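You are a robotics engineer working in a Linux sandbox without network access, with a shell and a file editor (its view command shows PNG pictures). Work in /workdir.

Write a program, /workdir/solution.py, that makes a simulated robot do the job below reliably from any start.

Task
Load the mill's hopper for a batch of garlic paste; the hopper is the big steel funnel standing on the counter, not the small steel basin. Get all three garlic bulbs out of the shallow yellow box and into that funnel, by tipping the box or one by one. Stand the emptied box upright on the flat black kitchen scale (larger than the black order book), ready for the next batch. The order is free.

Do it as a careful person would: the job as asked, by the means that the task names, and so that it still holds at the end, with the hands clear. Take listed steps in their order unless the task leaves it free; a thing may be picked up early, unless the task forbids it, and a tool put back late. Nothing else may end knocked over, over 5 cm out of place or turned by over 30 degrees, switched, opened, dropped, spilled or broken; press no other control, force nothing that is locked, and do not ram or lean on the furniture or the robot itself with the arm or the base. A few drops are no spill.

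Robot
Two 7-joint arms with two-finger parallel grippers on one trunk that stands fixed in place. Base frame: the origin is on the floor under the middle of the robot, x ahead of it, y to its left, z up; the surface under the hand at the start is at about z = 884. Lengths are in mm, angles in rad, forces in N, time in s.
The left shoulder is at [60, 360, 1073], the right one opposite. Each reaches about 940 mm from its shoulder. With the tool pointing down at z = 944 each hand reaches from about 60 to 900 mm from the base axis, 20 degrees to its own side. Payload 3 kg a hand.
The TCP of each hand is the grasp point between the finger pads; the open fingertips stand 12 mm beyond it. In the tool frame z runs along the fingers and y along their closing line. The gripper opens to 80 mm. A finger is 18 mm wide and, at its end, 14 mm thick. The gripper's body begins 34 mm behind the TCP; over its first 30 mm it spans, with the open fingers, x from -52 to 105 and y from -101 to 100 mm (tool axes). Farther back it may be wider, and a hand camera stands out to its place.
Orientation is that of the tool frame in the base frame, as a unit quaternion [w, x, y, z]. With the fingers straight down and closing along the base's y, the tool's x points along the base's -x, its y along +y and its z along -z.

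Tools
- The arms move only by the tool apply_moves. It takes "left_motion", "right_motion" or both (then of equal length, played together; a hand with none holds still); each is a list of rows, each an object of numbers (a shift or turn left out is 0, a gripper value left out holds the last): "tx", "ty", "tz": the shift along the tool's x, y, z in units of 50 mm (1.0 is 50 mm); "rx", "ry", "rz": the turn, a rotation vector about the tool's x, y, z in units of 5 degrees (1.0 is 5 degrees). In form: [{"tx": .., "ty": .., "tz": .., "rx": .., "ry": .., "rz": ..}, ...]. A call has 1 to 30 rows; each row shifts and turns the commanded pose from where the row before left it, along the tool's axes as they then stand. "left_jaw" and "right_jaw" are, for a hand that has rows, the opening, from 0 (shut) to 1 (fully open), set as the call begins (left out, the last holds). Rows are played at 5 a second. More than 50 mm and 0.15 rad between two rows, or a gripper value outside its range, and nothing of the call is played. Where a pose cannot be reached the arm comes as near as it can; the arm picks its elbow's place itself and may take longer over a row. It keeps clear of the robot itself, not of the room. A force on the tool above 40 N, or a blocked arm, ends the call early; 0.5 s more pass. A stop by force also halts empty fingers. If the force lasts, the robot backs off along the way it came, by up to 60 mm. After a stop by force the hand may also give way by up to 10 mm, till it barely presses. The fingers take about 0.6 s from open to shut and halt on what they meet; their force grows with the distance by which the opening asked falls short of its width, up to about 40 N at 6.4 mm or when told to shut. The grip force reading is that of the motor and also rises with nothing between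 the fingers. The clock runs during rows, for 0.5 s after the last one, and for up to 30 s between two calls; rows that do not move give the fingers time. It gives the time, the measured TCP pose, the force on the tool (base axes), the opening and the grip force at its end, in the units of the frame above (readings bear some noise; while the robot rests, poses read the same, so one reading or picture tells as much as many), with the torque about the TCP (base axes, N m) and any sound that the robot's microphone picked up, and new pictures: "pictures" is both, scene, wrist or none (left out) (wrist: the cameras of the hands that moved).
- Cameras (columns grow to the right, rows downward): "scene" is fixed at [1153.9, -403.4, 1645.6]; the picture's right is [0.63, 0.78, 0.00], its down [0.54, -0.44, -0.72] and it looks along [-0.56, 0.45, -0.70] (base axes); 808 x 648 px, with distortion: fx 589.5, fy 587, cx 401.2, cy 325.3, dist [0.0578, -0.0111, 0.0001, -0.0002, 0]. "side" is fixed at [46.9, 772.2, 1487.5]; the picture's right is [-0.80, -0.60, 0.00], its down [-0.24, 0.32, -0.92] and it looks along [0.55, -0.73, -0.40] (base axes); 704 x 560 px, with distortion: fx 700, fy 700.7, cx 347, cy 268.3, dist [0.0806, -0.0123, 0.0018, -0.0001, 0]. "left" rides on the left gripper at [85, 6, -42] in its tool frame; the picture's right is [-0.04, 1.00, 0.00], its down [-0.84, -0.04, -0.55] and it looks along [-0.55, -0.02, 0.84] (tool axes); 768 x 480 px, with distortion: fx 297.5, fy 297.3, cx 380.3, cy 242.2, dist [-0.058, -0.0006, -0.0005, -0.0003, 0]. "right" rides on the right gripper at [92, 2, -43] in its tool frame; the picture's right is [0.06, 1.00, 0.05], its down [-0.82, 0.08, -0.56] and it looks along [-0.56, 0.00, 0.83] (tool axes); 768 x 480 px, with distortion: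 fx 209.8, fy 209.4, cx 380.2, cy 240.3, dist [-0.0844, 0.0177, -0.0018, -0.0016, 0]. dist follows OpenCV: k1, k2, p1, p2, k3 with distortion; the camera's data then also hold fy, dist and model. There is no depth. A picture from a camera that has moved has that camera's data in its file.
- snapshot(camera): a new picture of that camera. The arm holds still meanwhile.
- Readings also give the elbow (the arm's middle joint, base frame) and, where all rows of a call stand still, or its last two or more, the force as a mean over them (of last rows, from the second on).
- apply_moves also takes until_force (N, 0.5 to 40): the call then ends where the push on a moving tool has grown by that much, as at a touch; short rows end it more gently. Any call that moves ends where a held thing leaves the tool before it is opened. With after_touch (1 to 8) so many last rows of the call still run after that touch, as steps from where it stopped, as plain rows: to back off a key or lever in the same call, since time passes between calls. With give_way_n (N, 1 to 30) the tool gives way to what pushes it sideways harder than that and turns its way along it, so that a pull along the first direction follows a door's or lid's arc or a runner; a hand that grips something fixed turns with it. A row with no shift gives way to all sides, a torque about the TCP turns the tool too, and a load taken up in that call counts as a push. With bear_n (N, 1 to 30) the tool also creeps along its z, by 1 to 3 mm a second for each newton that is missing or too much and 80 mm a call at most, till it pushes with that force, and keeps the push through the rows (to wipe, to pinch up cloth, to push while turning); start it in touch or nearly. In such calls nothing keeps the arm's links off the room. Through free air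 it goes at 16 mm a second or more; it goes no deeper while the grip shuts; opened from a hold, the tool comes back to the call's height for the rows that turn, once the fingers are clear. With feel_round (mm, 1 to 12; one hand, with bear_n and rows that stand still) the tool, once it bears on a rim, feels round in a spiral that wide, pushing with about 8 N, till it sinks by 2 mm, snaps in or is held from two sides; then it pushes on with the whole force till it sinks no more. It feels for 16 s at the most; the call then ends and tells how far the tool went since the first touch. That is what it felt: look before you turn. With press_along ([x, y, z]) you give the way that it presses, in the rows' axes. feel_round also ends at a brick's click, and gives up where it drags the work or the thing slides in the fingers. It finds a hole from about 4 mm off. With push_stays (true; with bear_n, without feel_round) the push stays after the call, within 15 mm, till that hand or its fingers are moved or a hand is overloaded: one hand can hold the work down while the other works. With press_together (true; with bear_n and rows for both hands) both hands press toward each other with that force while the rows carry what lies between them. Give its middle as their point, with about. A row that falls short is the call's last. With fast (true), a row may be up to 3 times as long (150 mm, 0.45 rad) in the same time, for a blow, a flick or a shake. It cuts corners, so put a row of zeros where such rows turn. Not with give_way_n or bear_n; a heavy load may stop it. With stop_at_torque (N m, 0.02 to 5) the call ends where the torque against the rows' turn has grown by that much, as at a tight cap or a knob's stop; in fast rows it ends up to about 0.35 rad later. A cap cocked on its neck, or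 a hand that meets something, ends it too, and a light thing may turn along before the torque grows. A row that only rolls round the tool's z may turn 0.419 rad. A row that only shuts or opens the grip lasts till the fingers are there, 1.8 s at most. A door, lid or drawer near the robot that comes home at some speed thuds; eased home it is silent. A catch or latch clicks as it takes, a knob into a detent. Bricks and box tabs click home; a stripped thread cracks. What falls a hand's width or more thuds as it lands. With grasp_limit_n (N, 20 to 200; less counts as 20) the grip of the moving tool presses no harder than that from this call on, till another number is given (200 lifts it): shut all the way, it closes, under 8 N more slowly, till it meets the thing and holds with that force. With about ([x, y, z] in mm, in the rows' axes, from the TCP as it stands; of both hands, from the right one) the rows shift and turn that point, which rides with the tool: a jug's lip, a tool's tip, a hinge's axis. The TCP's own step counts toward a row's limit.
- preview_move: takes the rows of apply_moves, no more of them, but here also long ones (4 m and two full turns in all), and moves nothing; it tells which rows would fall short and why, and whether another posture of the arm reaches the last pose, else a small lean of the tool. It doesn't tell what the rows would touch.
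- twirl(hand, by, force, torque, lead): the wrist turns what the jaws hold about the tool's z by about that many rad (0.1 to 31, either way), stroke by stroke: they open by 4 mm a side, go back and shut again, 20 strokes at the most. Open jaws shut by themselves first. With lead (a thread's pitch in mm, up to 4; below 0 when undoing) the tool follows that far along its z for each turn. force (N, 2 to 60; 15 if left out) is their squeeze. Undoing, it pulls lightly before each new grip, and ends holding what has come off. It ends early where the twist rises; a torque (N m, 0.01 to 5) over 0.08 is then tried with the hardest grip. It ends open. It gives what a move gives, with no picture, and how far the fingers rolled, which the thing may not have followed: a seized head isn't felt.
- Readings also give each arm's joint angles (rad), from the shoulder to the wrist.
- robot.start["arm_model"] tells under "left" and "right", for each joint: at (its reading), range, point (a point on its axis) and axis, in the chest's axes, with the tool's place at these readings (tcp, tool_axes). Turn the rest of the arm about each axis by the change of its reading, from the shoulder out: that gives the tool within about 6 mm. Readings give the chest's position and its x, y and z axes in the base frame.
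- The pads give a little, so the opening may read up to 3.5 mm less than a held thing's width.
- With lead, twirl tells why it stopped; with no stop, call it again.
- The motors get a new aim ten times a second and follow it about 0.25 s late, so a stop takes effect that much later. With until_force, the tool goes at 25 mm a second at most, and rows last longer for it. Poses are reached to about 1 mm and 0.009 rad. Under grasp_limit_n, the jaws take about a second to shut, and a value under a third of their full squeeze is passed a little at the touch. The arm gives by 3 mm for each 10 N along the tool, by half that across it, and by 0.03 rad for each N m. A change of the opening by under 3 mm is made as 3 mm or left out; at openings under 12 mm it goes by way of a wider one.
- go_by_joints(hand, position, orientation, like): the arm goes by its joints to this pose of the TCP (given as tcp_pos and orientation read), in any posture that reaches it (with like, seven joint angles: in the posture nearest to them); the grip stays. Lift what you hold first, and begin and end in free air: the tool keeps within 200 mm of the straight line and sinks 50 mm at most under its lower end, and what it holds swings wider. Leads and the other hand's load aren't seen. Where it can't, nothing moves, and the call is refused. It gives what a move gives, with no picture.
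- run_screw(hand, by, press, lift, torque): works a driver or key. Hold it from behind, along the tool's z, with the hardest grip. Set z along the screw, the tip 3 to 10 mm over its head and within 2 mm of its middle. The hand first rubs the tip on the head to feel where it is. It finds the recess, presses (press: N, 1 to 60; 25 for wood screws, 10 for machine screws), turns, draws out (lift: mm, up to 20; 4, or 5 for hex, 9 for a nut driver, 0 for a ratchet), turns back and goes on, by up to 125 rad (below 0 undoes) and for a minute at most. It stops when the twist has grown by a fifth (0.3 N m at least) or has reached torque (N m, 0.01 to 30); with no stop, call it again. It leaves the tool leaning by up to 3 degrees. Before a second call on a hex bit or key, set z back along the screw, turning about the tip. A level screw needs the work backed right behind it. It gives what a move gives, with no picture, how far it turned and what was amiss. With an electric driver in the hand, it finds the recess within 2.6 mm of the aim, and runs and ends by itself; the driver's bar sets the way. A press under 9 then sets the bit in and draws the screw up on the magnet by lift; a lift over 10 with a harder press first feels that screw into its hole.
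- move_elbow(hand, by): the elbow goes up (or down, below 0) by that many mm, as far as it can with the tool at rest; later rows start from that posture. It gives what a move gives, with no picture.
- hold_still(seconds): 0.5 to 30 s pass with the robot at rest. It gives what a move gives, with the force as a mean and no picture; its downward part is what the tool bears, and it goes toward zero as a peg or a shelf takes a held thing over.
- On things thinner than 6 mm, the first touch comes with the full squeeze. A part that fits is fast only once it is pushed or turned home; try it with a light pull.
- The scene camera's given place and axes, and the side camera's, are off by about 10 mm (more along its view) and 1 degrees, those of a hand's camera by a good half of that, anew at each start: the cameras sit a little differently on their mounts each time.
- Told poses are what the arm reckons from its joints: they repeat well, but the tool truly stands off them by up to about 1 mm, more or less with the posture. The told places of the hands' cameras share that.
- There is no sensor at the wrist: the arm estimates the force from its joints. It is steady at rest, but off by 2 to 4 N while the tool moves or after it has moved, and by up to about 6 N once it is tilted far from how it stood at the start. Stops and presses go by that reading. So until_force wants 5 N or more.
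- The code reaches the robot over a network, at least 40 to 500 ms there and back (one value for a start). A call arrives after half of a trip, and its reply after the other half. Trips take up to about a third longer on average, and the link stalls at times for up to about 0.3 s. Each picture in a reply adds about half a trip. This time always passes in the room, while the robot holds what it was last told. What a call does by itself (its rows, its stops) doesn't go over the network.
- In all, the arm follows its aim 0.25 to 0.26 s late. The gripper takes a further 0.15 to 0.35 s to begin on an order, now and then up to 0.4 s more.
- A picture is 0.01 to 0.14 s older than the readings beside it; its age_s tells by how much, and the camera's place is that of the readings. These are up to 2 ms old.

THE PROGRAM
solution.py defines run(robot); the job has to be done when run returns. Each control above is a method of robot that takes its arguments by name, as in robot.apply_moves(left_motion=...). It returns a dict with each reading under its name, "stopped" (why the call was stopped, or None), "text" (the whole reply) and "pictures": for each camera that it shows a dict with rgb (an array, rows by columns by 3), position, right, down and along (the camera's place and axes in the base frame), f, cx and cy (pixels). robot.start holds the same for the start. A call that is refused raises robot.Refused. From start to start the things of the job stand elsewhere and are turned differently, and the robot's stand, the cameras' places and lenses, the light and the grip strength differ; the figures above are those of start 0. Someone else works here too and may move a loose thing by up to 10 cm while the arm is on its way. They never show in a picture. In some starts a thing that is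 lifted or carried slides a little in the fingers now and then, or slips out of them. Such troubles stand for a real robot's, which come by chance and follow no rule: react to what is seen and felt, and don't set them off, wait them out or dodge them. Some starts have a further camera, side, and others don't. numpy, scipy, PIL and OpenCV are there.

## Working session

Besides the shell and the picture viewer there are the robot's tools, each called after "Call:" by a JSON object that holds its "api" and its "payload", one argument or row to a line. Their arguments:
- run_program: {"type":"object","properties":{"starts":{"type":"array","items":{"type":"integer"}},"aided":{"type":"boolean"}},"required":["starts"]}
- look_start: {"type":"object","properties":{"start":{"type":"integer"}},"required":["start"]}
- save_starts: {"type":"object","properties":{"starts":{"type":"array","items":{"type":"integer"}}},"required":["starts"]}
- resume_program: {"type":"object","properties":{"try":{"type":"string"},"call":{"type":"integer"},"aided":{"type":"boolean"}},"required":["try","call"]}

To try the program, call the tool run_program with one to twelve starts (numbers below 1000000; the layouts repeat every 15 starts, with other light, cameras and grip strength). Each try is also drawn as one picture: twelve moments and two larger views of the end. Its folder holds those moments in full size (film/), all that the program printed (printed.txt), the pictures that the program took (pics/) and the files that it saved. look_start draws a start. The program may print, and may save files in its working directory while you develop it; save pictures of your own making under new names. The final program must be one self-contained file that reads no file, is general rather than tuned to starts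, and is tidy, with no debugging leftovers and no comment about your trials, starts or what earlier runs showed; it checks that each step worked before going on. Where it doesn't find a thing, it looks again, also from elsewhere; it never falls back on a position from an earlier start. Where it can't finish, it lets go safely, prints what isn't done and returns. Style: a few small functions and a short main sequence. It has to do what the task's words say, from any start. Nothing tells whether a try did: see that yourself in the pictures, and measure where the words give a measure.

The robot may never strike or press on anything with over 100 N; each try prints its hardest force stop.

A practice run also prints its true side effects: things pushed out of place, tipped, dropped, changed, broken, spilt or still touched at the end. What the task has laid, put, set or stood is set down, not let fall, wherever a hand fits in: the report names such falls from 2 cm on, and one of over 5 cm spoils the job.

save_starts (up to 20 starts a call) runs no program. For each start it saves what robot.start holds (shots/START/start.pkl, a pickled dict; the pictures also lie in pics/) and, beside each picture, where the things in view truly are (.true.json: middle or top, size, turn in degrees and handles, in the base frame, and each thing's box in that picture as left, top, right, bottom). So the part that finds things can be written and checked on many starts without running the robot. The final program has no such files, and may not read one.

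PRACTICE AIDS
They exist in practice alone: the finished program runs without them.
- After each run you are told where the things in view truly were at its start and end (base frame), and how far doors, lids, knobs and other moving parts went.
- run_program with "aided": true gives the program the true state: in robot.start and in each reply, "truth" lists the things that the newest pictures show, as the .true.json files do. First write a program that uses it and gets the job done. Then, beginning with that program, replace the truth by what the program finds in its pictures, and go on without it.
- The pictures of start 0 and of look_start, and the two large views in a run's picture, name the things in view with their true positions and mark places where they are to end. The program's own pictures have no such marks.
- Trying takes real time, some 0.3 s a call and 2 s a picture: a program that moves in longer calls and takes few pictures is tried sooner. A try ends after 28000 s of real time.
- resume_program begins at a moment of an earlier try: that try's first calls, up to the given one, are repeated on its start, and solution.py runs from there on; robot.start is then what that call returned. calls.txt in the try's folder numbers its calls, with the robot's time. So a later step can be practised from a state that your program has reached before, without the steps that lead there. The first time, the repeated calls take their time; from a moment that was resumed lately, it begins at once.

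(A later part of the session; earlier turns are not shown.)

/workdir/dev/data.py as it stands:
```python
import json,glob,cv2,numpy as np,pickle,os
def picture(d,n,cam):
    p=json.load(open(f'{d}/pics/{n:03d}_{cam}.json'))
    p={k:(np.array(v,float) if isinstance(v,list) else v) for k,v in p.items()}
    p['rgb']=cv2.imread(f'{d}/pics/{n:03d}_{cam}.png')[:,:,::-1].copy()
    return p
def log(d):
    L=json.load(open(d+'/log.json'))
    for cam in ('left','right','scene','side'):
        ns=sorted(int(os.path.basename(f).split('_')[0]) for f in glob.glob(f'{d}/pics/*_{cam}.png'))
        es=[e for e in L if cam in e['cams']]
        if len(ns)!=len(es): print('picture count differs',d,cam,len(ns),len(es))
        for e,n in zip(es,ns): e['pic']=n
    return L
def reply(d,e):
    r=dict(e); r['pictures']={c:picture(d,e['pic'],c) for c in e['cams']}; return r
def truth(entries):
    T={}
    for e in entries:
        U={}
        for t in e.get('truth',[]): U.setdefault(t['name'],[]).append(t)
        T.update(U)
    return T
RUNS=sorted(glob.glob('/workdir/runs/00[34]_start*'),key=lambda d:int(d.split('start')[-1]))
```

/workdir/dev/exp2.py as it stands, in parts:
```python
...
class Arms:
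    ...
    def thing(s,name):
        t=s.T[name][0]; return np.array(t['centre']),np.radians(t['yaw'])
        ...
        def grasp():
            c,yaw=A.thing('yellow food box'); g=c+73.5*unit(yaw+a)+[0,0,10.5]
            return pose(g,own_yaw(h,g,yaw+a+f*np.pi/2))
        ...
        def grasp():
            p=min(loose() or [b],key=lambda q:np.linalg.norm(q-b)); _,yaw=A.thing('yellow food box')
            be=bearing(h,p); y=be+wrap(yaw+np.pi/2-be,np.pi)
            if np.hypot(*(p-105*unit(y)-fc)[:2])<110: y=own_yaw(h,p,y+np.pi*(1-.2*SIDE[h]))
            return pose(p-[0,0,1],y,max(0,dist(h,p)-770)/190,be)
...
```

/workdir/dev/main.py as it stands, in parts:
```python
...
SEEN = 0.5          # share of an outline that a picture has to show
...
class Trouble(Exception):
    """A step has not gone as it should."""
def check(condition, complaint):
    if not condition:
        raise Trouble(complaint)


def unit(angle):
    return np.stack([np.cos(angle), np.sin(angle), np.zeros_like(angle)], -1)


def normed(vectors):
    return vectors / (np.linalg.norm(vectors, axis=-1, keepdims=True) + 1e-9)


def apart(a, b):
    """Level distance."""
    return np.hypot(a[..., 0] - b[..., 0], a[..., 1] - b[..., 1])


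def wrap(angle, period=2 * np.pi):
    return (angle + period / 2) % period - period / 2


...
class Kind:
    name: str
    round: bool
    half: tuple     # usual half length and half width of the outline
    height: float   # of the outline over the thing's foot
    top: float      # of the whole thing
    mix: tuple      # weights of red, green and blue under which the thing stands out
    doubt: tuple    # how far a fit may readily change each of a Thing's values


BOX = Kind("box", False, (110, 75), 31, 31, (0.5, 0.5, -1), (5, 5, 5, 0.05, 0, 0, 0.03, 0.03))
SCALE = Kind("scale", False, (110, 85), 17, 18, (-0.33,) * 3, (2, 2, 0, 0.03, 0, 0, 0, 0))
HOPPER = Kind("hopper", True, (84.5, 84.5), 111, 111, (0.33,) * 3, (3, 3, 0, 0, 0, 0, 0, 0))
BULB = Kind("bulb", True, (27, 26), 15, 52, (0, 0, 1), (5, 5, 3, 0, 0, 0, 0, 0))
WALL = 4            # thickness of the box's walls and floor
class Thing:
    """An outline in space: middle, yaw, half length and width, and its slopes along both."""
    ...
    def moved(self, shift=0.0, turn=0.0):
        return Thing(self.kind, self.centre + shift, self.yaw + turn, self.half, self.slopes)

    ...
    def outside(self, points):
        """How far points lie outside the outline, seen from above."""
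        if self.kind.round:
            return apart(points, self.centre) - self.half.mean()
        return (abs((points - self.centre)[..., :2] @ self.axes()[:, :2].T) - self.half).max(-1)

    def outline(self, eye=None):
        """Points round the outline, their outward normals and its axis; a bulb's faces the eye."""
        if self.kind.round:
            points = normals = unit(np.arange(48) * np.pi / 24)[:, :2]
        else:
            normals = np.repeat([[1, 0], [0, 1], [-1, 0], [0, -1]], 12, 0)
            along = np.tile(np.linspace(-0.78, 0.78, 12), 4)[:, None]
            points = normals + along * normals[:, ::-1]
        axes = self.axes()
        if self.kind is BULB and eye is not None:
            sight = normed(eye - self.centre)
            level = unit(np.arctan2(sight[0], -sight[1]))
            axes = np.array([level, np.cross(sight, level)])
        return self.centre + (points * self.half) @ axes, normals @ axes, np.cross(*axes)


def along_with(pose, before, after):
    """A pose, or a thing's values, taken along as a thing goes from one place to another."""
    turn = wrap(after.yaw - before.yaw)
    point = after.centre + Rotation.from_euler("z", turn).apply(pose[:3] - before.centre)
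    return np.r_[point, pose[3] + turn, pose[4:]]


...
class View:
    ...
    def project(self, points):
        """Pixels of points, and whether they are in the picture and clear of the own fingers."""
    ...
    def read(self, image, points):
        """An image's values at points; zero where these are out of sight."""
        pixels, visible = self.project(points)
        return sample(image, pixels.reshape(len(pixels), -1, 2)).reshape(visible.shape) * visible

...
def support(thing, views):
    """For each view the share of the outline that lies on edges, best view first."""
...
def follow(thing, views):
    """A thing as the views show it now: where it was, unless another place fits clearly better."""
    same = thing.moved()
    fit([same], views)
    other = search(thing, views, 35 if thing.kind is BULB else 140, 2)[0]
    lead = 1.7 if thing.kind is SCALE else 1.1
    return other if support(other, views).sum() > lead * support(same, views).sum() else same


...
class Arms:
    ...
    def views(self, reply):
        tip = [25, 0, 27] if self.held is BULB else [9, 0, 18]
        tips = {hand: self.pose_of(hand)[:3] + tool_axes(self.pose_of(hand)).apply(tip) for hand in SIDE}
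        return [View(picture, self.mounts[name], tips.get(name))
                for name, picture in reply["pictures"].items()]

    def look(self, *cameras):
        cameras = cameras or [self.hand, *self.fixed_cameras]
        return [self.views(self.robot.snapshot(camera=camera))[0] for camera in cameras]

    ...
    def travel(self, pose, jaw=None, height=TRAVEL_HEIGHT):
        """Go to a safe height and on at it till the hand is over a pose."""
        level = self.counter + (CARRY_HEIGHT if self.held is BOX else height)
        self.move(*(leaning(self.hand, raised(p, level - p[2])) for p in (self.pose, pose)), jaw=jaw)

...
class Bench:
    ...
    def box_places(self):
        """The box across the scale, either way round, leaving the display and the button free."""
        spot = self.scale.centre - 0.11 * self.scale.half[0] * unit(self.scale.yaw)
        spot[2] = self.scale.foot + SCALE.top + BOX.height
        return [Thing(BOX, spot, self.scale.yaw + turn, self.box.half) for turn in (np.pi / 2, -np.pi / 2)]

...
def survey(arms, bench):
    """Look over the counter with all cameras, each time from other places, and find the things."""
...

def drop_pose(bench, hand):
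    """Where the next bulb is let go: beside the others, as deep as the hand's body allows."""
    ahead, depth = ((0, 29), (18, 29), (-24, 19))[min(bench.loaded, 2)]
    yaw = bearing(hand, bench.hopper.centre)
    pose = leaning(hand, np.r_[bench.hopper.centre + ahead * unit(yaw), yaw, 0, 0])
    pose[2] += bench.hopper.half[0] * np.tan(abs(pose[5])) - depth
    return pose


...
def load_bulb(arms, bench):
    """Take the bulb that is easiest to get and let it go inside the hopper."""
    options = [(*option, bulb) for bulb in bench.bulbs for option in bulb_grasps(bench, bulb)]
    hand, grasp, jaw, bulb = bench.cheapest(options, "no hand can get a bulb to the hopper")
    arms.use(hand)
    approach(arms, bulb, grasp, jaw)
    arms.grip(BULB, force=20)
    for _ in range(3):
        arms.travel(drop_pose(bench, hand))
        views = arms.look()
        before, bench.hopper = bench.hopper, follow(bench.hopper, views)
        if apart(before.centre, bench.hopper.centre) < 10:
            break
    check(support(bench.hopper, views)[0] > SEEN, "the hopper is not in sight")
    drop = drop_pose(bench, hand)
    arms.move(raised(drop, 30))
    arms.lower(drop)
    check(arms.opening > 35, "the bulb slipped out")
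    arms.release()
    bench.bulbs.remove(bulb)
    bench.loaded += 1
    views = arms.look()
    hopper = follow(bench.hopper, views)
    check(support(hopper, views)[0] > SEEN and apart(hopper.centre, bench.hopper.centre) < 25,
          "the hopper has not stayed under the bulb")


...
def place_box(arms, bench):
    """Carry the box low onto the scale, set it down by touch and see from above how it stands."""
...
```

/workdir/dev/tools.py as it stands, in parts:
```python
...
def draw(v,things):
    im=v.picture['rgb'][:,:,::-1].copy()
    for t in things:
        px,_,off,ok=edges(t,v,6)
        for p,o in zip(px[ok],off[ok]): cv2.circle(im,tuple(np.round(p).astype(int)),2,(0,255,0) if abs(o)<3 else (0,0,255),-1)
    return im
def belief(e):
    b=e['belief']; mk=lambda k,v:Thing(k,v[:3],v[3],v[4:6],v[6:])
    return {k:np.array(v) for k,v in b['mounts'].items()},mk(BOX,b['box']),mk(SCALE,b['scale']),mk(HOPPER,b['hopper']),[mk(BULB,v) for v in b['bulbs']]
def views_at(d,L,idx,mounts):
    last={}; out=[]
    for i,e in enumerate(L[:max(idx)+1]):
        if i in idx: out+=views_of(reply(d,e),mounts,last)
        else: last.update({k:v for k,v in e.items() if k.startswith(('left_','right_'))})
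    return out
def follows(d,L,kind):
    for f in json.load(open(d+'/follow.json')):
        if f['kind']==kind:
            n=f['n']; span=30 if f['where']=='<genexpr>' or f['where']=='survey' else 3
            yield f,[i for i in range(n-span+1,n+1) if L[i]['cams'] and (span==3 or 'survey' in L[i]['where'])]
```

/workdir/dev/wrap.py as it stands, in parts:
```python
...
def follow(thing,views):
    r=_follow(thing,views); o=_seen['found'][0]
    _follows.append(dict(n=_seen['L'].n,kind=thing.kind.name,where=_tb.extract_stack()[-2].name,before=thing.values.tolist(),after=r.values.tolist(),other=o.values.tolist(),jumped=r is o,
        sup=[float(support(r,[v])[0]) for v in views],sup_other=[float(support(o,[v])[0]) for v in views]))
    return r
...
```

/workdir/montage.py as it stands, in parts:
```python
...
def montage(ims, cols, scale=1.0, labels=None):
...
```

View /workdir/v/sc1.png

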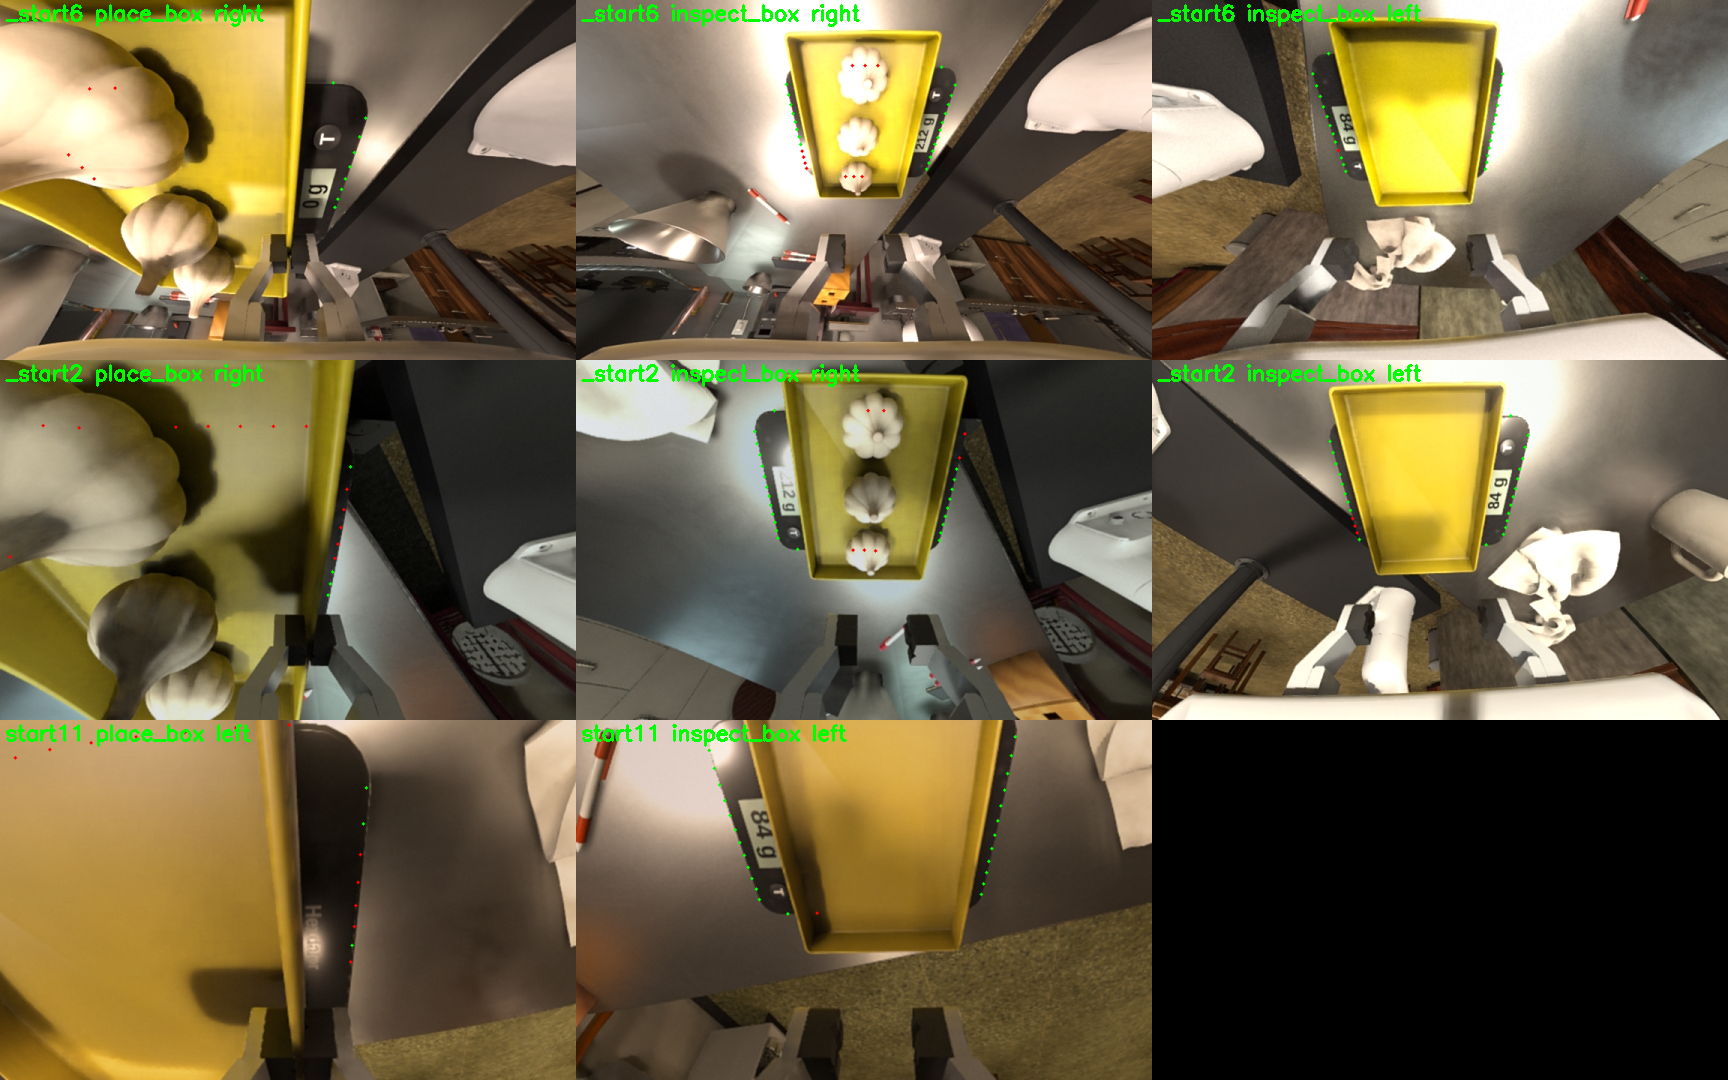

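```bash
cd /workdir/dev && cat > t16.py <<'E'
from tools import *
for d in sorted(glob.glob('../runs/00[78]*'),key=lambda d:int(d.split('start')[-1])):
    L=log(d); T=truth(L[:28]); mounts,box,scale,hop,_=belief(L[28])
    # swept box
    held=[e for e in L if e.get('belief') and e['belief']['held']=='box' and e['call']=='apply_moves']
    end=belief(L[-1])[1]
    way=[Thing(BOX,box.centre+(end.centre-box.centre)*t,box.yaw+wrap(end.yaw-box.yaw)*t) for t in np.linspace(0,1,20)]
    out=[]
    for n,ts in T.items():
        for t in ts:
            if 'foot_top_z' not in t or n in('yellow food box','kitchen scale') or 'garlic' in n: continue
            c=np.array(t['centre']); top=t['foot_top_z'][1]-box.foot; foot=t['foot_top_z'][0]-box.foot
            dist=min(w.outside(c) for w in way)-max(t['size'][:2])/2
            if dist<130 and top>5 and foot<100: out.append(f"{n}(d{dist:.0f},h{top:.0f},s{scale.outside(c)-max(t['size'][:2])/2:.0f})")
    print(d[-8:],np.round(box.centre[:2]),np.round(scale.centre[:2]),round(wrap(end.yaw-box.yaw),2),*out)
E
python t16.py; python - <<'E'
import json
L=json.load(open('/workdir/runs/008_start6/log.json'))
prev=None
for e in L:
    for t in e.get('truth',[]):
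        if t['name']=='kitchen scale':
            k=(t['centre'],t['yaw'])
            if k!=prev: print(e['n'],k)
            prev=k
E
```

```text
7_start0 [ 815. -113.] [498. -90.] 0.24
8_start1 [ 756. -116.] [501. -69.] 0.8 mill hopper(d17,h112,s128) mug(d119,h113,s192)
8_start2 [780.  10.] [410. -77.] -0.81 ballpoint pen(d44,h9,s145) mug(d94,h111,s229)
7_start3 [528.  68.] [813.  91.] -0.71 mill hopper(d55,h113,s210) ballpoint pen(d7,h11,s70) mug(d77,h114,s164)
8_start4 [765. -89.] [463. -68.] 1.37 mill hopper(d123,h111,s212) mug(d116,h112,s139)
8_start5 [ 804. -196.] [ 480. -214.] -0.49 mill hopper(d84,h110,s226) mug(d69,h111,s161)
8_start6 [ 834. -154.] [ 500. -135.] 0.59 mill hopper(d20,h111,s133)
8_start7 [835. -48.] [519. -94.] 0.17 mill hopper(d67,h109,s129)
8_start8 [ 806. -102.] [ 540. -169.] 0.36 mill hopper(d70,h114,s113) mug(d125,h115,s156)
8_start9 [ 827. -143.] [ 497. -216.] -0.1 mill hopper(d76,h113,s143)
_start10 [830. -99.] [ 494. -134.] 0.58 mill hopper(d33,h113,s225)
_start11 [471.  78.] [770. 134.] 1.47 mill hopper(d9,h112,s134) ballpoint pen(d3,h10,s67)
_start12 [747.   1.] [472. -50.] -0.56 mill hopper(d82,h113,s218) ballpoint pen(d29,h11,s81) mug(d57,h113,s186)
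_start13 [ 791. -132.] [ 409. -137.] 1.17 mill hopper(d16,h110,s125)
0 ([500.0, -135.0, 881.0], -78.0)
39 ([497.0, -146.0, 882.0], -78.0)
40 ([485.0, -183.0, 881.0], -74.0)
```

```bash
cd /workdir/dev && cp main.py main_v1.py && python - <<'E'
s=open('main.py').read()
def rep(a,b):
    global s
    assert s.count(a)==1,(s.count(a),a)
    s=s.replace(a,b)
rep('''    round: bool
    half: tuple     # usual half length and half width of the outline
''','''    half: tuple     # usual half length and half width of the outline
    corner: float   # radius of its corners
''')
rep('''    doubt: tuple    # how far a fit may readily change each of a Thing's values

''','''    doubt: tuple    # how far a fit may readily change each of a Thing's values

    round = property(lambda self: self.corner in self.half)

''')
rep('"box", False, (110, 75), ','"box", (110, 75), 8, ')
rep('"scale", False, (110, 85), ','"scale", (110, 85), 21, ')
rep('"hopper", True, (84.5, 84.5), ','"hopper", (84.5, 84.5), 84.5, ')
rep('"bulb", True, (27, 26), ','"bulb", (27, 26), 26, ')
rep('''        if self.kind.round:
            points = normals = unit(np.arange(48) * np.pi / 24)[:, :2]
        else:
            normals = np.repeat([[1, 0], [0, 1], [-1, 0], [0, -1]], 12, 0)
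            along = np.tile(np.linspace(-0.78, 0.78, 12), 4)[:, None]
            points = normals + along * normals[:, ::-1]
        axes = self.axes()
''','''        ring = unit(np.arange(48) * np.pi / 24)[:, :2]
        ring = self.half * (ring if self.kind.round else (1.3 * ring).clip(-1, 1))
        core = ring.clip(self.kind.corner - self.half, self.half - self.kind.corner)
        normals, axes = normed(ring - core), self.axes()
''')
rep('''return self.centre + (points * self.half) @ axes, normals''','''return self.centre + (core + self.kind.corner * normals) @ axes, normals''')
open('main.py','w').write(s)
E
python - <<'E'
import sys; sys.path.insert(0,'/workdir/dev')
from main import *
np.set_printoptions(suppress=True,precision=2)
for k in SCALE,BOX:
    p,n,_=Thing(k,np.zeros(3)).outline(); print(np.c_[p[:13,:2],np.degrees(np.arctan2(n[:13,1],n[:13,0]))])
E
cat t13.py; nproc
```

```text
[[110.     0.     0.  ]
 [110.    14.42   0.  ]
 [110.    28.6    0.  ]
 [110.    42.29   0.  ]
 [110.    55.25   0.  ]
 [109.75  67.23   8.85]
 [102.67  79.94  49.4 ]
 [ 87.05  85.    90.  ]
 [ 71.5   85.    90.  ]
 [ 54.72  85.    90.  ]
 [ 37.01  85.    90.  ]
 [ 18.67  85.    90.  ]
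 [  0.    85.    90.  ]]
[[110.     0.     0.  ]
 [110.    12.73   0.  ]
 [110.    25.23   0.  ]
 [110.    37.31   0.  ]
 [110.    48.75   0.  ]
 [110.    59.35   0.  ]
 [101.12  75.    90.  ]
 [ 87.05  75.    90.  ]
 [ 71.5   75.    90.  ]
 [ 54.72  75.    90.  ]
 [ 37.01  75.    90.  ]
 [ 18.67  75.    90.  ]
 [  0.    75.    90.  ]]
from tools import *
import main
main.check=lambda c,m: c or print('   FAIL',m)
for d in sys.argv[1:]:
    L=log(d); mounts={}; last={}
    n=8 if '/003' in d or '/004' in d else [i for i,e in enumerate(L) if i and 'side' in e['cams']][0]+1
    T=truth(L[:n])
    V=[v for e in L[:n] for v in views_of(reply(d,e),mounts,last) if v.name!='side' or not os.environ.get('NOSIDE')]
    y0,y1=err(yellow_patch(V[:3]),T)[:4],err(yellow_patch(V),T)[:4]
    t=time.process_time(); th=find_all(V,mounts)
    print(d[-7:],round(time.process_time()-t,1),y0,y1,*[err(a,T)[:4] for a in th],[round(float(support(a,V)[2]),2) for a in th])
2
```

```bash
cd /workdir/dev && python - <<'E'
s=open('main.py').read()
def rep(a,b):
    global s
    assert s.count(a)==1,(s.count(a),a)
    s=s.replace(a,b)
rep('(1.3 * ring).clip(-1, 1))','1.1 * np.sin(ring * np.pi / 2))')
rep('''tip = [25, 0, 27] if self.held is BULB else [9, 0, 18]''','''tip = {BULB: [25, 0, 27], BOX: [0, 0, -5], None: [9, 0, 18]}[self.held]''')
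rep('''def drop_pose(bench, hand):''','''def carry(arms, target, pose):
    """Take what is held to a pose over its target, and on if that has moved; gives the target."""
    for _ in range(3):
        arms.travel(pose)
        views = arms.look()
        seen = follow(target, views)
        check(support(seen, views)[0] > SEEN / 2, f"the {target.kind.name} is not in sight")
        if apart(seen.centre, target.centre) < 10:
            return seen
        pose, target = along_with(pose, target, seen), seen
    raise Trouble(f"the {target.kind.name} does not stay in its place")


def drop_pose(bench, hand):''')
rep('''    for _ in range(3):
        arms.travel(drop_pose(bench, hand))
        views = arms.look()
        before, bench.hopper = bench.hopper, follow(bench.hopper, views)
        if apart(before.centre, bench.hopper.centre) < 10:
            break
    check(support(bench.hopper, views)[0] > SEEN, "the hopper is not in sight")
''','''    bench.hopper = carry(arms, bench.hopper, drop_pose(bench, hand))
''')
rep('''    for _ in range(3):
        place = min(bench.box_places(), key=lambda place: abs(wrap(place.yaw - bench.box.yaw - turn)))
        goal = along_with(arms.taken_at, bench.box, place)
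        arms.travel(goal)
        scale = follow(bench.scale, arms.look())
        if apart(scale.centre, bench.scale.centre) < 15:
            break
        bench.scale = scale
''','''    bench.scale = carry(arms, bench.scale, np.r_[bench.scale.centre, grasp[3] + turn, grasp[4:]])
    place = min(bench.box_places(), key=lambda place: abs(wrap(place.yaw - bench.box.yaw - turn)))
    goal = along_with(arms.taken_at, bench.box, place)
    arms.travel(goal)
''')
rep('''    lead = 1.7 if thing.kind is SCALE else 1.1
    return other if support(other, views).sum() > lead * support(same, views).sum() else same''','''    return other if support(other, views).sum() > 1.1 * support(same, views).sum() else same''')
open('main.py','w').write(s)
E
cat > hook_scale.py <<'E'

# ---- test: the belief of the scale is shifted as the box is carried; only the box is placed, several times ----
_carry=carry; _rng=np.random.default_rng()
def carry(arms,target,pose):
    if target.kind is SCALE:
        for k in range(4):
            off=target.moved(_rng.uniform(25,100)*unit(_rng.uniform(0,6.28)),_rng.uniform(-.2,.2))
            arms.travel(along_with(pose,target,off)); r=follow(off,arms.look())
            print('offset',np.round(off.values-target.values,1)[:4],'-> error',np.round(r.values-target.values,2)[:4])
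    return _carry(arms,target,pose)
def work(arms,bench):
    survey(arms,bench); place_box(arms,bench)
    true=bench.scale
    for k in range(2):
        off=bench.scale=true.moved(_rng.uniform(20,60)*unit(_rng.uniform(0,6.28)),_rng.uniform(-.1,.1))
        globals()['carry']=lambda a,t,p:t
        try: place_box(arms,bench); print('UNNOTICED',end=' ')
        except Trouble as t: print(t,end=' ')
        print('offset',np.round(off.values-true.values,1)[:4],'-> error',np.round(bench.scale.values-true.values,2)[:4])
    bench.scale=off; survey(arms,bench); print('survey error',np.round(bench.scale.values-true.values,2)[:4])
ATTEMPTS=1
E
cat main.py hook_scale.py wrap.py > ../solution.py
```

```text
(no output)
```

Call:
{"api": "run_program", "payload": {
  "starts": [0,2,3,9,13,14],
  "aided": true
}}

```text
start 0: the program ran to its end; ended at 216 s after 135 calls; force stops 0; side effects: none; picture: runs/009_start0/film.png
truly, at the start (base frame, mm): garlic bulb middle [811.0, -181.0, 914.0], turned -93.0 degrees; mill hopper middle [775.0, 333.0, 940.0], turned -166.0 degrees; garlic bulb middle [819.0, -41.0, 914.0], turned -93.0 degrees; garlic bulb middle [815.0, -111.0, 914.0], turned -93.0 degrees; yellow food box middle [815.0, -111.0, 900.0], turned -3.0 degrees; kitchen scale middle [499.0, -88.0, 893.0], turned 101.0 degrees; kitchen scale tare button middle [574.0, -18.0, 903.0], slid to -0.0 (shut 0.0, open 2.0)
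truly, at the end (base frame, mm): garlic bulb middle [524.0, -201.0, 932.0], turned -78.0 degrees; mill hopper middle [775.0, 333.0, 940.0], turned -166.0 degrees; garlic bulb middle [495.0, -64.0, 932.0], turned -78.0 degrees; garlic bulb middle [510.0, -132.0, 932.0], turned -78.0 degrees; yellow food box middle [510.0, -131.0, 918.0], turned 12.0 degrees; kitchen scale middle [499.0, -88.0, 893.0], turned 101.0 degrees; tissue box middle [408.0, 445.0, 928.0], turned -84.0 degrees; tissue box middle [412.0, 582.0, 928.0], turned -85.0 degrees; dish cloth middle [468.0, -599.0, 902.0], its own corners [[474.0, -498.0, 895.0], [499.0, -614.0, 885.0], [433.0, -712.0, 885.0], [404.0, -501.0, 885.0]], 34% lying open; payment notice middle [331.0, 719.0, 933.0], turned -86.0 degrees; dish cloth middle [547.0, -418.0, 903.0], its own corners [[442.0, -377.0, 885.0], [516.0, -418.0, 885.0], [586.0, -408.0, 885.0], [555.0, -328.0, 885.0]], 27% lying open; ballpoint pen middle [551.0, 381.0, 889.0], turned 9.0 degrees; order book cover middle [578.0, 449.0, 893.0], turned to -0.0 degrees (shut 0.0, open 170.0); ballpoint pen middle [542.0, 336.0, 889.0], turned 4.0 degrees; order book middle [578.0, 449.0, 888.0], turned -83.0 degrees
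truly, parts that move: kitchen scale tare button slides from 0 (shut) to 2 (open) mm: -0 at the start, -0 to -0 on the way, -0 at the end; order book cover turns from 0 (shut) to 170 (open) degrees: -0 at the start, -0 to -0 on the way, -0 at the end
offset [ 52.2 -21.8   0.   -0.2] -> error [ 22.58 -34.8    0.     0.82]
offset [21.5 31.3  0.   0.2] -> error [  24.99 -106.63    0.     -1.12]
offset [-33.3 -29.6   0.    0. ] -> error [ -55.8  -142.76    0.     -0.17]
offset [ 27.2 -38.6   0.    0.1] -> error [ 27.24 -66.26   0.     0.37]
the box does not stand in its place offset [-28.8 -10.8   0.   -0. ] -> error [ 2.57  0.93  0.   -0.  ]
the box does not stand in its place offset [ 23.5 -38.9   0.    0. ] -> error [0.68 2.4  0.   0.  ]
survey error [0.99 0.43 0.   0.  ]
Not done: 3 of the bulbs not in the hopper, the box not on the scale

start 2: the program ran to its end; ended at 259 s after 135 calls; force stops 0; side effects: none; picture: runs/009_start2/film.png
truly, at the start (base frame, mm): garlic bulb middle [793.0, -58.0, 912.0], turned -78.0 degrees; mill hopper middle [678.0, 366.0, 938.0], turned 172.0 degrees; garlic bulb middle [765.0, 79.0, 912.0], turned -78.0 degrees; garlic bulb middle [779.0, 10.0, 912.0], turned -78.0 degrees; yellow food box middle [779.0, 10.0, 898.0], turned 12.0 degrees; kitchen scale middle [409.0, -77.0, 891.0], turned 56.0 degrees; kitchen scale tare button middle [511.0, -80.0, 901.0], slid to -0.0 (shut 0.0, open 2.0); dish cloth middle [507.0, -319.0, 900.0], its own corners [[400.0, -283.0, 883.0], [475.0, -320.0, 883.0], [545.0, -306.0, 883.0], [511.0, -228.0, 883.0]], 27% lying open; ballpoint pen middle [510.0, 217.0, 887.0], turned 28.0 degrees; mug middle [705.0, -351.0, 938.0], turned -110.0 degrees; ballpoint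 pen middle [467.0, 434.0, 887.0], turned 7.0 degrees; ballpoint pen middle [473.0, 480.0, 887.0], turned 12.0 degrees; order book cover middle [497.0, 549.0, 891.0], turned to -0.0 degrees (shut 0.0, open 170.0); order book middle [497.0, 549.0, 886.0], turned -80.0 degrees; dish cloth middle [436.0, -503.0, 899.0], its own corners [[437.0, -402.0, 893.0], [468.0, -517.0, 883.0], [406.0, -618.0, 883.0], [367.0, -408.0, 883.0]], 34% lying open
truly, at the end (base frame, mm): garlic bulb middle [402.0, -116.0, 931.0], turned -126.0 degrees; mill hopper middle [678.0, 366.0, 938.0], turned 172.0 degrees; garlic bulb middle [484.0, -3.0, 931.0], turned -126.0 degrees; garlic bulb middle [443.0, -60.0, 931.0], turned -126.0 degrees; yellow food box middle [444.0, -59.0, 917.0], turned -36.0 degrees; kitchen scale middle [409.0, -77.0, 891.0], turned 56.0 degrees; tissue box middle [327.0, 537.0, 926.0], turned -81.0 degrees; dish cloth middle [436.0, -503.0, 899.0], its own corners [[437.0, -402.0, 893.0], [468.0, -517.0, 883.0], [406.0, -618.0, 883.0], [367.0, -408.0, 883.0]], 34% lying open; tissue box middle [325.0, 674.0, 926.0], turned -82.0 degrees; ballpoint pen middle [467.0, 434.0, 887.0], turned 7.0 degrees; ballpoint pen middle [473.0, 480.0, 887.0], turned 12.0 degrees; order book cover middle [497.0, 549.0, 891.0], turned to -0.0 degrees (shut 0.0, open 170.0); order book middle [497.0, 549.0, 886.0], turned -80.0 degrees; dish cloth middle [509.0, -320.0, 898.0], its own corners [[399.0, -283.0, 883.0], [475.0, -321.0, 883.0], [546.0, -306.0, 883.0], [535.0, -220.0, 883.0]], 28% lying open; ballpoint pen middle [510.0, 217.0, 887.0], turned 28.0 degrees
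truly, parts that move: kitchen scale tare button slides from 0 (shut) to 2 (open) mm: -0 at the start, -0 to 1.2 on the way, 0.5 at the end; order book cover turns from 0 (shut) to 170 (open) degrees: -0 at the start, -0 to -0 on the way, -0 at the end; top counter drawer slides from 0 (shut) to 460 (open) mm: 0 at the start, 0 to 0 on the way, 0 at the end
offset [-34.9 -29.2   0.   -0.2] -> error [ 9.83 38.66  0.    0.93]
offset [-98.3 -14.2   0.    0.1] -> error [-201.29  -91.67    0.     -1.15]
offset [ 30.5 -71.    0.    0.1] -> error [   7.51 -125.89    0.     -1.03]
offset [-21.8 -43.2   0.   -0.1] -> error [-1.5388e+02 -9.7660e+01  0.0000e+00  3.0000e-02]
the box does not stand in its place offset [ 20.4 -26.3   0.   -0.1] -> error [ 32.58 -55.61   0.    -0.53]
the box does not stand in its place offset [46.2 11.1  0.  -0. ] -> error [ 0.45 -0.19  0.   -0.01]
survey error [ 1.03 -0.18  0.   -0.01]
Not done: 3 of the bulbs not in the hopper, the box not on the scale

start 3: the program ran to its end; ended at 227 s after 132 calls; force stops 0; side effects: none; picture: runs/009_start3/film.png
truly, at the start (base frame, mm): garlic bulb middle [528.0, 137.0, 906.0], turned 91.0 degrees; mill hopper middle [546.0, -182.0, 932.0], turned 92.0 degrees; garlic bulb middle [530.0, -3.0, 906.0], turned 91.0 degrees; garlic bulb middle [529.0, 67.0, 906.0], turned 91.0 degrees; yellow food box middle [529.0, 67.0, 892.0], turned -179.0 degrees; kitchen scale middle [813.0, 91.0, 885.0], turned -129.0 degrees; ballpoint pen middle [752.0, -150.0, 881.0], turned 86.0 degrees
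truly, at the end (base frame, mm): garlic bulb middle [860.0, 201.0, 924.0], turned 55.0 degrees; mill hopper middle [546.0, -182.0, 932.0], turned 92.0 degrees; garlic bulb middle [775.0, 95.0, 924.0], turned 60.0 degrees; garlic bulb middle [839.0, 127.0, 924.0], turned 33.0 degrees; yellow food box middle [858.0, 129.0, 910.0], turned 142.0 degrees; kitchen scale middle [813.0, 91.0, 885.0], turned -129.0 degrees; mug middle [616.0, 378.0, 932.0], turned 41.0 degrees; steel basin middle [527.0, -702.0, 907.0], turned 84.0 degrees
truly, parts that move: kitchen scale tare button slides from 0 (shut) to 2 (open) mm: -0 at the start, -0 to 0.9 on the way, -0 at the end; top counter drawer slides from 0 (shut) to 460 (open) mm: 0 at the start, 0 to 0 on the way, 0 at the end; order book cover turns from 0 (shut) to 170 (open) degrees: -0 at the start, -0 to -0 on the way, -0 at the end
offset [-70.3 -53.9   0.   -0.2] -> error [-0.14 -0.27  0.    0.  ]
offset [77.1  8.8  0.   0.1] -> error [ 0.17  0.07  0.   -0.  ]
offset [40.8 70.4  0.   0.1] -> error [180.49 102.72   0.    -1.25]
offset [ 25.3 -61.5   0.   -0.1] -> error [-0.35  0.07  0.    0.  ]
the box does not stand in its place offset [-22.5  14.7   0.    0.1] -> error [ 0.01  0.42  0.   -0.01]
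the arm fell short offset [33.6 47.   0.   0. ] -> error [33.59 47.    0.    0.  ]
survey error [-0.19  0.31  0.   -0.  ]
Not done: 3 of the bulbs not in the hopper, the box not on the scale

start 9: the program ran to its end; ended at 277 s after 137 calls; force stops 0; side effects: none; picture: runs/009_start9/film.png
truly, at the start (base frame, mm): garlic bulb middle [840.0, -212.0, 916.0], turned -79.0 degrees; mill hopper middle [785.0, 125.0, 942.0], turned -90.0 degrees; garlic bulb middle [813.0, -75.0, 916.0], turned -79.0 degrees; garlic bulb middle [827.0, -143.0, 916.0], turned -79.0 degrees; yellow food box middle [827.0, -143.0, 902.0], turned 11.0 degrees; kitchen scale middle [498.0, -216.0, 896.0], turned -85.0 degrees; kitchen scale tare button middle [417.0, -279.0, 906.0], slid to -0.0 (shut 0.0, open 2.0); ballpoint pen middle [594.0, 323.0, 892.0], turned -3.0 degrees; dish cloth middle [505.0, -426.0, 905.0], its own corners [[406.0, -372.0, 887.0], [473.0, -422.0, 887.0], [545.0, -420.0, 887.0], [524.0, -337.0, 887.0]], 27% lying open; ballpoint pen middle [608.0, 367.0, 892.0], turned 2.0 degrees; ballpoint pen middle [618.0, 55.0, 892.0], turned -45.0 degrees; order book cover middle [643.0, 431.0, 895.0], turned to -0.0 degrees (shut 0.0, open 170.0); order book middle [643.0, 431.0, 891.0], turned -90.0 degrees; tissue box middle [474.0, 448.0, 931.0], turned -91.0 degrees
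truly, at the end (base frame, mm): garlic bulb middle [500.0, -268.0, 934.0], turned -79.0 degrees; mill hopper middle [785.0, 125.0, 942.0], turned -90.0 degrees; garlic bulb middle [474.0, -130.0, 934.0], turned -79.0 degrees; garlic bulb middle [487.0, -199.0, 934.0], turned -79.0 degrees; yellow food box middle [487.0, -198.0, 920.0], turned 11.0 degrees; kitchen scale middle [498.0, -216.0, 896.0], turned -85.0 degrees; tissue box middle [474.0, 448.0, 931.0], turned -91.0 degrees; dish cloth middle [403.0, -595.0, 904.0], its own corners [[422.0, -496.0, 897.0], [433.0, -614.0, 887.0], [355.0, -703.0, 887.0], [352.0, -490.0, 887.0]], 34% lying open; tissue box middle [496.0, 584.0, 931.0], turned -92.0 degrees; dish cloth middle [505.0, -426.0, 903.0], its own corners [[405.0, -371.0, 887.0], [473.0, -422.0, 887.0], [545.0, -420.0, 887.0], [525.0, -336.0, 887.0]], 27% lying open; kitchen scale tare button middle [417.0, -279.0, 906.0], slid to -0.0 (shut 0.0, open 2.0); payment notice middle [433.0, 729.0, 935.0], turned -93.0 degrees; ballpoint pen middle [608.0, 367.0, 892.0], turned 2.0 degrees; ballpoint pen middle [594.0, 323.0, 892.0], turned -3.0 degrees; order book cover middle [643.0, 431.0, 895.0], turned to -0.0 degrees (shut 0.0, open 170.0); order book middle [643.0, 431.0, 891.0], turned -90.0 degrees
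truly, parts that move: kitchen scale tare button slides from 0 (shut) to 2 (open) mm: -0 at the start, -0 to -0 on the way, -0 at the end; order book cover turns from 0 (shut) to 170 (open) degrees: -0 at the start, -0 to -0 on the way, -0 at the end
offset [-79.5 -24.1   0.   -0.2] -> error [0.22 1.38 0.   0.  ]
offset [-41.5 -36.3   0.    0.1] -> error [-0.25  0.3   0.   -0.  ]
offset [-34.1 -28.    0.   -0.1] -> error [-0.08  0.33  0.   -0.  ]
offset [  1.8 -59.9   0.   -0.2] -> error [-23.08 -27.26   0.    -1.57]
the box does not stand in its place offset [-1.2 22.4  0.  -0.1] -> error [0.8  0.79 0.   0.  ]
the box does not stand in its place offset [-22.2  15.    0.    0.1] -> error [ 0.87 -0.35  0.    0.  ]
survey error [ 0.79 -0.6   0.   -0.  ]
Not done: 3 of the bulbs not in the hopper, the box not on the scale

start 13: the program ran to its end; ended at 197 s after 135 calls; force stops 0; side effects: none; picture: runs/009_start13/film.png
truly, at the start (base frame, mm): garlic bulb middle [812.0, -199.0, 917.0], turned -73.0 degrees; mill hopper middle [734.0, 129.0, 943.0], turned -108.0 degrees; garlic bulb middle [772.0, -65.0, 917.0], turned -73.0 degrees; garlic bulb middle [792.0, -132.0, 917.0], turned -73.0 degrees; yellow food box middle [792.0, -132.0, 903.0], turned 17.0 degrees; kitchen scale middle [408.0, -138.0, 896.0], turned -6.0 degrees; ballpoint pen middle [571.0, 69.0, 892.0], turned -20.0 degrees; dish cloth middle [501.0, -437.0, 906.0], its own corners [[397.0, -394.0, 888.0], [469.0, -437.0, 888.0], [540.0, -428.0, 888.0], [511.0, -347.0, 888.0]], 27% lying open; mug middle [718.0, -509.0, 944.0], turned -78.0 degrees; ballpoint pen middle [516.0, 316.0, 892.0], turned 3.0 degrees; kitchen scale tare button middle [454.0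, -230.0, 907.0], slid to -0.0 (shut 0.0, open 2.0); ballpoint pen middle [525.0, 361.0, 892.0], turned 8.0 degrees; order book cover middle [554.0, 428.0, 896.0], turned to -0.0 degrees (shut 0.0, open 170.0); order book middle [554.0, 428.0, 891.0], turned -84.0 degrees
truly, at the end (base frame, mm): garlic bulb middle [454.0, -164.0, 937.0], turned -5.0 degrees; mill hopper middle [734.0, 129.0, 943.0], turned -108.0 degrees; garlic bulb middle [315.0, -152.0, 935.0], turned -5.0 degrees; garlic bulb middle [385.0, -158.0, 936.0], turned -5.0 degrees; yellow food box middle [384.0, -158.0, 922.0], turned 85.0 degrees; kitchen scale middle [408.0, -138.0, 896.0], turned -6.0 degrees; tissue box middle [384.0, 429.0, 931.0], turned -85.0 degrees; tissue box middle [392.0, 566.0, 931.0], turned -86.0 degrees; dish cloth middle [417.0, -616.0, 905.0], its own corners [[425.0, -515.0, 898.0], [448.0, -632.0, 888.0], [379.0, -728.0, 888.0], [355.0, -517.0, 888.0]], 34% lying open; dish cloth middle [501.0, -437.0, 906.0], its own corners [[397.0, -394.0, 888.0], [469.0, -437.0, 888.0], [540.0, -428.0, 888.0], [511.0, -347.0, 888.0]], 27% lying open; payment notice middle [315.0, 705.0, 936.0], turned -87.0 degrees; ballpoint pen middle [525.0, 361.0, 892.0], turned 8.0 degrees; order book cover middle [554.0, 428.0, 896.0], turned to -0.0 degrees (shut 0.0, open 170.0); order book middle [554.0, 428.0, 891.0], turned -84.0 degrees; ballpoint pen middle [516.0, 316.0, 892.0], turned 3.0 degrees; kitchen scale tare button middle [454.0, -230.0, 906.0], slid to 0.3 (shut 0.0, open 2.0)
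truly, parts that move: kitchen scale tare button slides from 0 (shut) to 2 (open) mm: -0 at the start, -0 to 0.7 on the way, 0.3 at the end; order book cover turns from 0 (shut) to 170 (open) degrees: -0 at the start, -0 to -0 on the way, -0 at the end
offset [-4.7 56.1  0.  -0.2] -> error [-0.44 -0.33  0.    0.  ]
offset [-82.2  22.2   0.    0.1] -> error [ 0.39 -0.66  0.    0.01]
offset [-67.  -16.6   0.    0.1] -> error [-28.06 -23.88   0.     1.57]
offset [-26.5 -42.    0.    0.1] -> error [ 0.93 -1.84  0.   -0.  ]
the box does not stand in its place offset [-12.8 -26.3   0.   -0.1] -> error [ -41.66 -134.1     0.      0.41]
the box does not stand in its place offset [-26.6 -31.4   0.    0. ] -> error [ -46.5  -139.5     0.      0.52]
survey error [0.18 2.7  0.   0.  ]
Not done: 3 of the bulbs not in the hopper, the box not on the scale

start 14: the program ran to its end; ended at 247 s after 135 calls; force stops 0; side effects: none; picture: runs/009_start14/film.png
truly, at the start (base frame, mm): garlic bulb middle [758.0, -246.0, 918.0], turned -103.0 degrees; mill hopper middle [749.0, 101.0, 944.0], turned -88.0 degrees; garlic bulb middle [791.0, -110.0, 918.0], turned -103.0 degrees; garlic bulb middle [775.0, -178.0, 918.0], turned -103.0 degrees; yellow food box middle [775.0, -178.0, 904.0], turned -13.0 degrees; kitchen scale middle [401.0, -178.0, 897.0], turned 33.0 degrees; kitchen scale tare button middle [494.0, -220.0, 907.0], slid to -0.0 (shut 0.0, open 2.0); dish cloth middle [470.0, -457.0, 906.0], its own corners [[369.0, -408.0, 889.0], [438.0, -455.0, 889.0], [510.0, -450.0, 889.0], [485.0, -368.0, 889.0]], 27% lying open; mug middle [797.0, -499.0, 944.0], turned -129.0 degrees; ballpoint pen middle [575.0, 138.0, 893.0], turned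 -78.0 degrees
truly, at the end (base frame, mm): garlic bulb middle [322.0, -171.0, 936.0], turned -141.0 degrees; mill hopper middle [749.0, 101.0, 944.0], turned -88.0 degrees; garlic bulb middle [433.0, -85.0, 936.0], turned -142.0 degrees; garlic bulb middle [377.0, -128.0, 936.0], turned -142.0 degrees; yellow food box middle [379.0, -127.0, 922.0], turned -52.0 degrees; kitchen scale middle [401.0, -178.0, 897.0], turned 33.0 degrees; tissue box middle [401.0, 414.0, 932.0], turned -88.0 degrees; tissue box middle [416.0, 551.0, 932.0], turned -89.0 degrees; dish cloth middle [471.0, -458.0, 906.0], its own corners [[368.0, -409.0, 889.0], [438.0, -456.0, 889.0], [510.0, -450.0, 889.0], [514.0, -361.0, 889.0]], 27% lying open; dish cloth middle [376.0, -631.0, 905.0], its own corners [[391.0, -531.0, 899.0], [406.0, -649.0, 889.0], [332.0, -741.0, 889.0], [321.0, -529.0, 889.0]], 34% lying open; payment notice middle [347.0, 694.0, 937.0], turned -90.0 degrees; ballpoint pen middle [538.0, 339.0, 893.0], turned 5.0 degrees; order book cover middle [570.0, 404.0, 897.0], turned to -0.0 degrees (shut 0.0, open 170.0); order book middle [570.0, 404.0, 892.0], turned -87.0 degrees; ballpoint pen middle [526.0, 295.0, 893.0], turned 0.0 degrees; kitchen scale tare button middle [494.0, -220.0, 907.0], slid to -0.0 (shut 0.0, open 2.0)
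truly, parts that move: kitchen scale tare button slides from 0 (shut) to 2 (open) mm: -0 at the start, -0 to -0 on the way, -0 at the end; order book cover turns from 0 (shut) to 170 (open) degrees: -0 at the start, -0 to -0 on the way, -0 at the end
offset [-47.  -66.7   0.    0.2] -> error [-187.99   -6.84    0.      1.19]
offset [ 32.2 -38.8   0.   -0.1] -> error [-1.41  0.98  0.   -0.  ]
offset [78.9 32.2  0.  -0.1] -> error [-4.92  0.81  0.   -0.05]
offset [ 40.6 -81.9   0.    0. ] -> error [-0.18  0.84  0.   -0.  ]
the box does not stand in its place offset [-41.1  20.    0.   -0.1] -> error [ 0.59 -0.48  0.    0.  ]
the box does not stand in its place offset [-14.8  41.1   0.    0.1] -> error [ 1.33 -0.17  0.   -0.01]
survey error [ 1.73 -0.78  0.   -0.01]
Not done: 3 of the bulbs not in the hopper, the box not on the scale
```

```bash
cd /workdir/dev && cat > t17.py <<'E'
from tools import *
ims=[];lab=[]
for d in sorted(glob.glob('../runs/009*')):
    L=log(d); mounts,box,scale,hop,_=belief(L[28])
    for f,idx in follows(d,L,'scale'):
        if f['where']!='carry': continue
        V=views_at(d,L,idx,mounts); v=V[0]
        im=draw(v,[scale]); a=f['after']; px,ok=v.project(Thing(SCALE,a[:3],a[3],a[4:6]).outline()[0])
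        if apart(np.array(a),scale.centre)>6:
            for p in px[ok]: cv2.circle(im,tuple(np.round(p).astype(int)),4,(255,0,255),-1)
        ims.append(im); lab.append(f"{d[-7:]} "+' '.join(f'{support(scale,[v])[0]:.2f}' for v in V))
cv2.imwrite('../v/sc2.png',montage(ims,5,0.45,lab))
E
python t17.py
```

```text
(no output)
```

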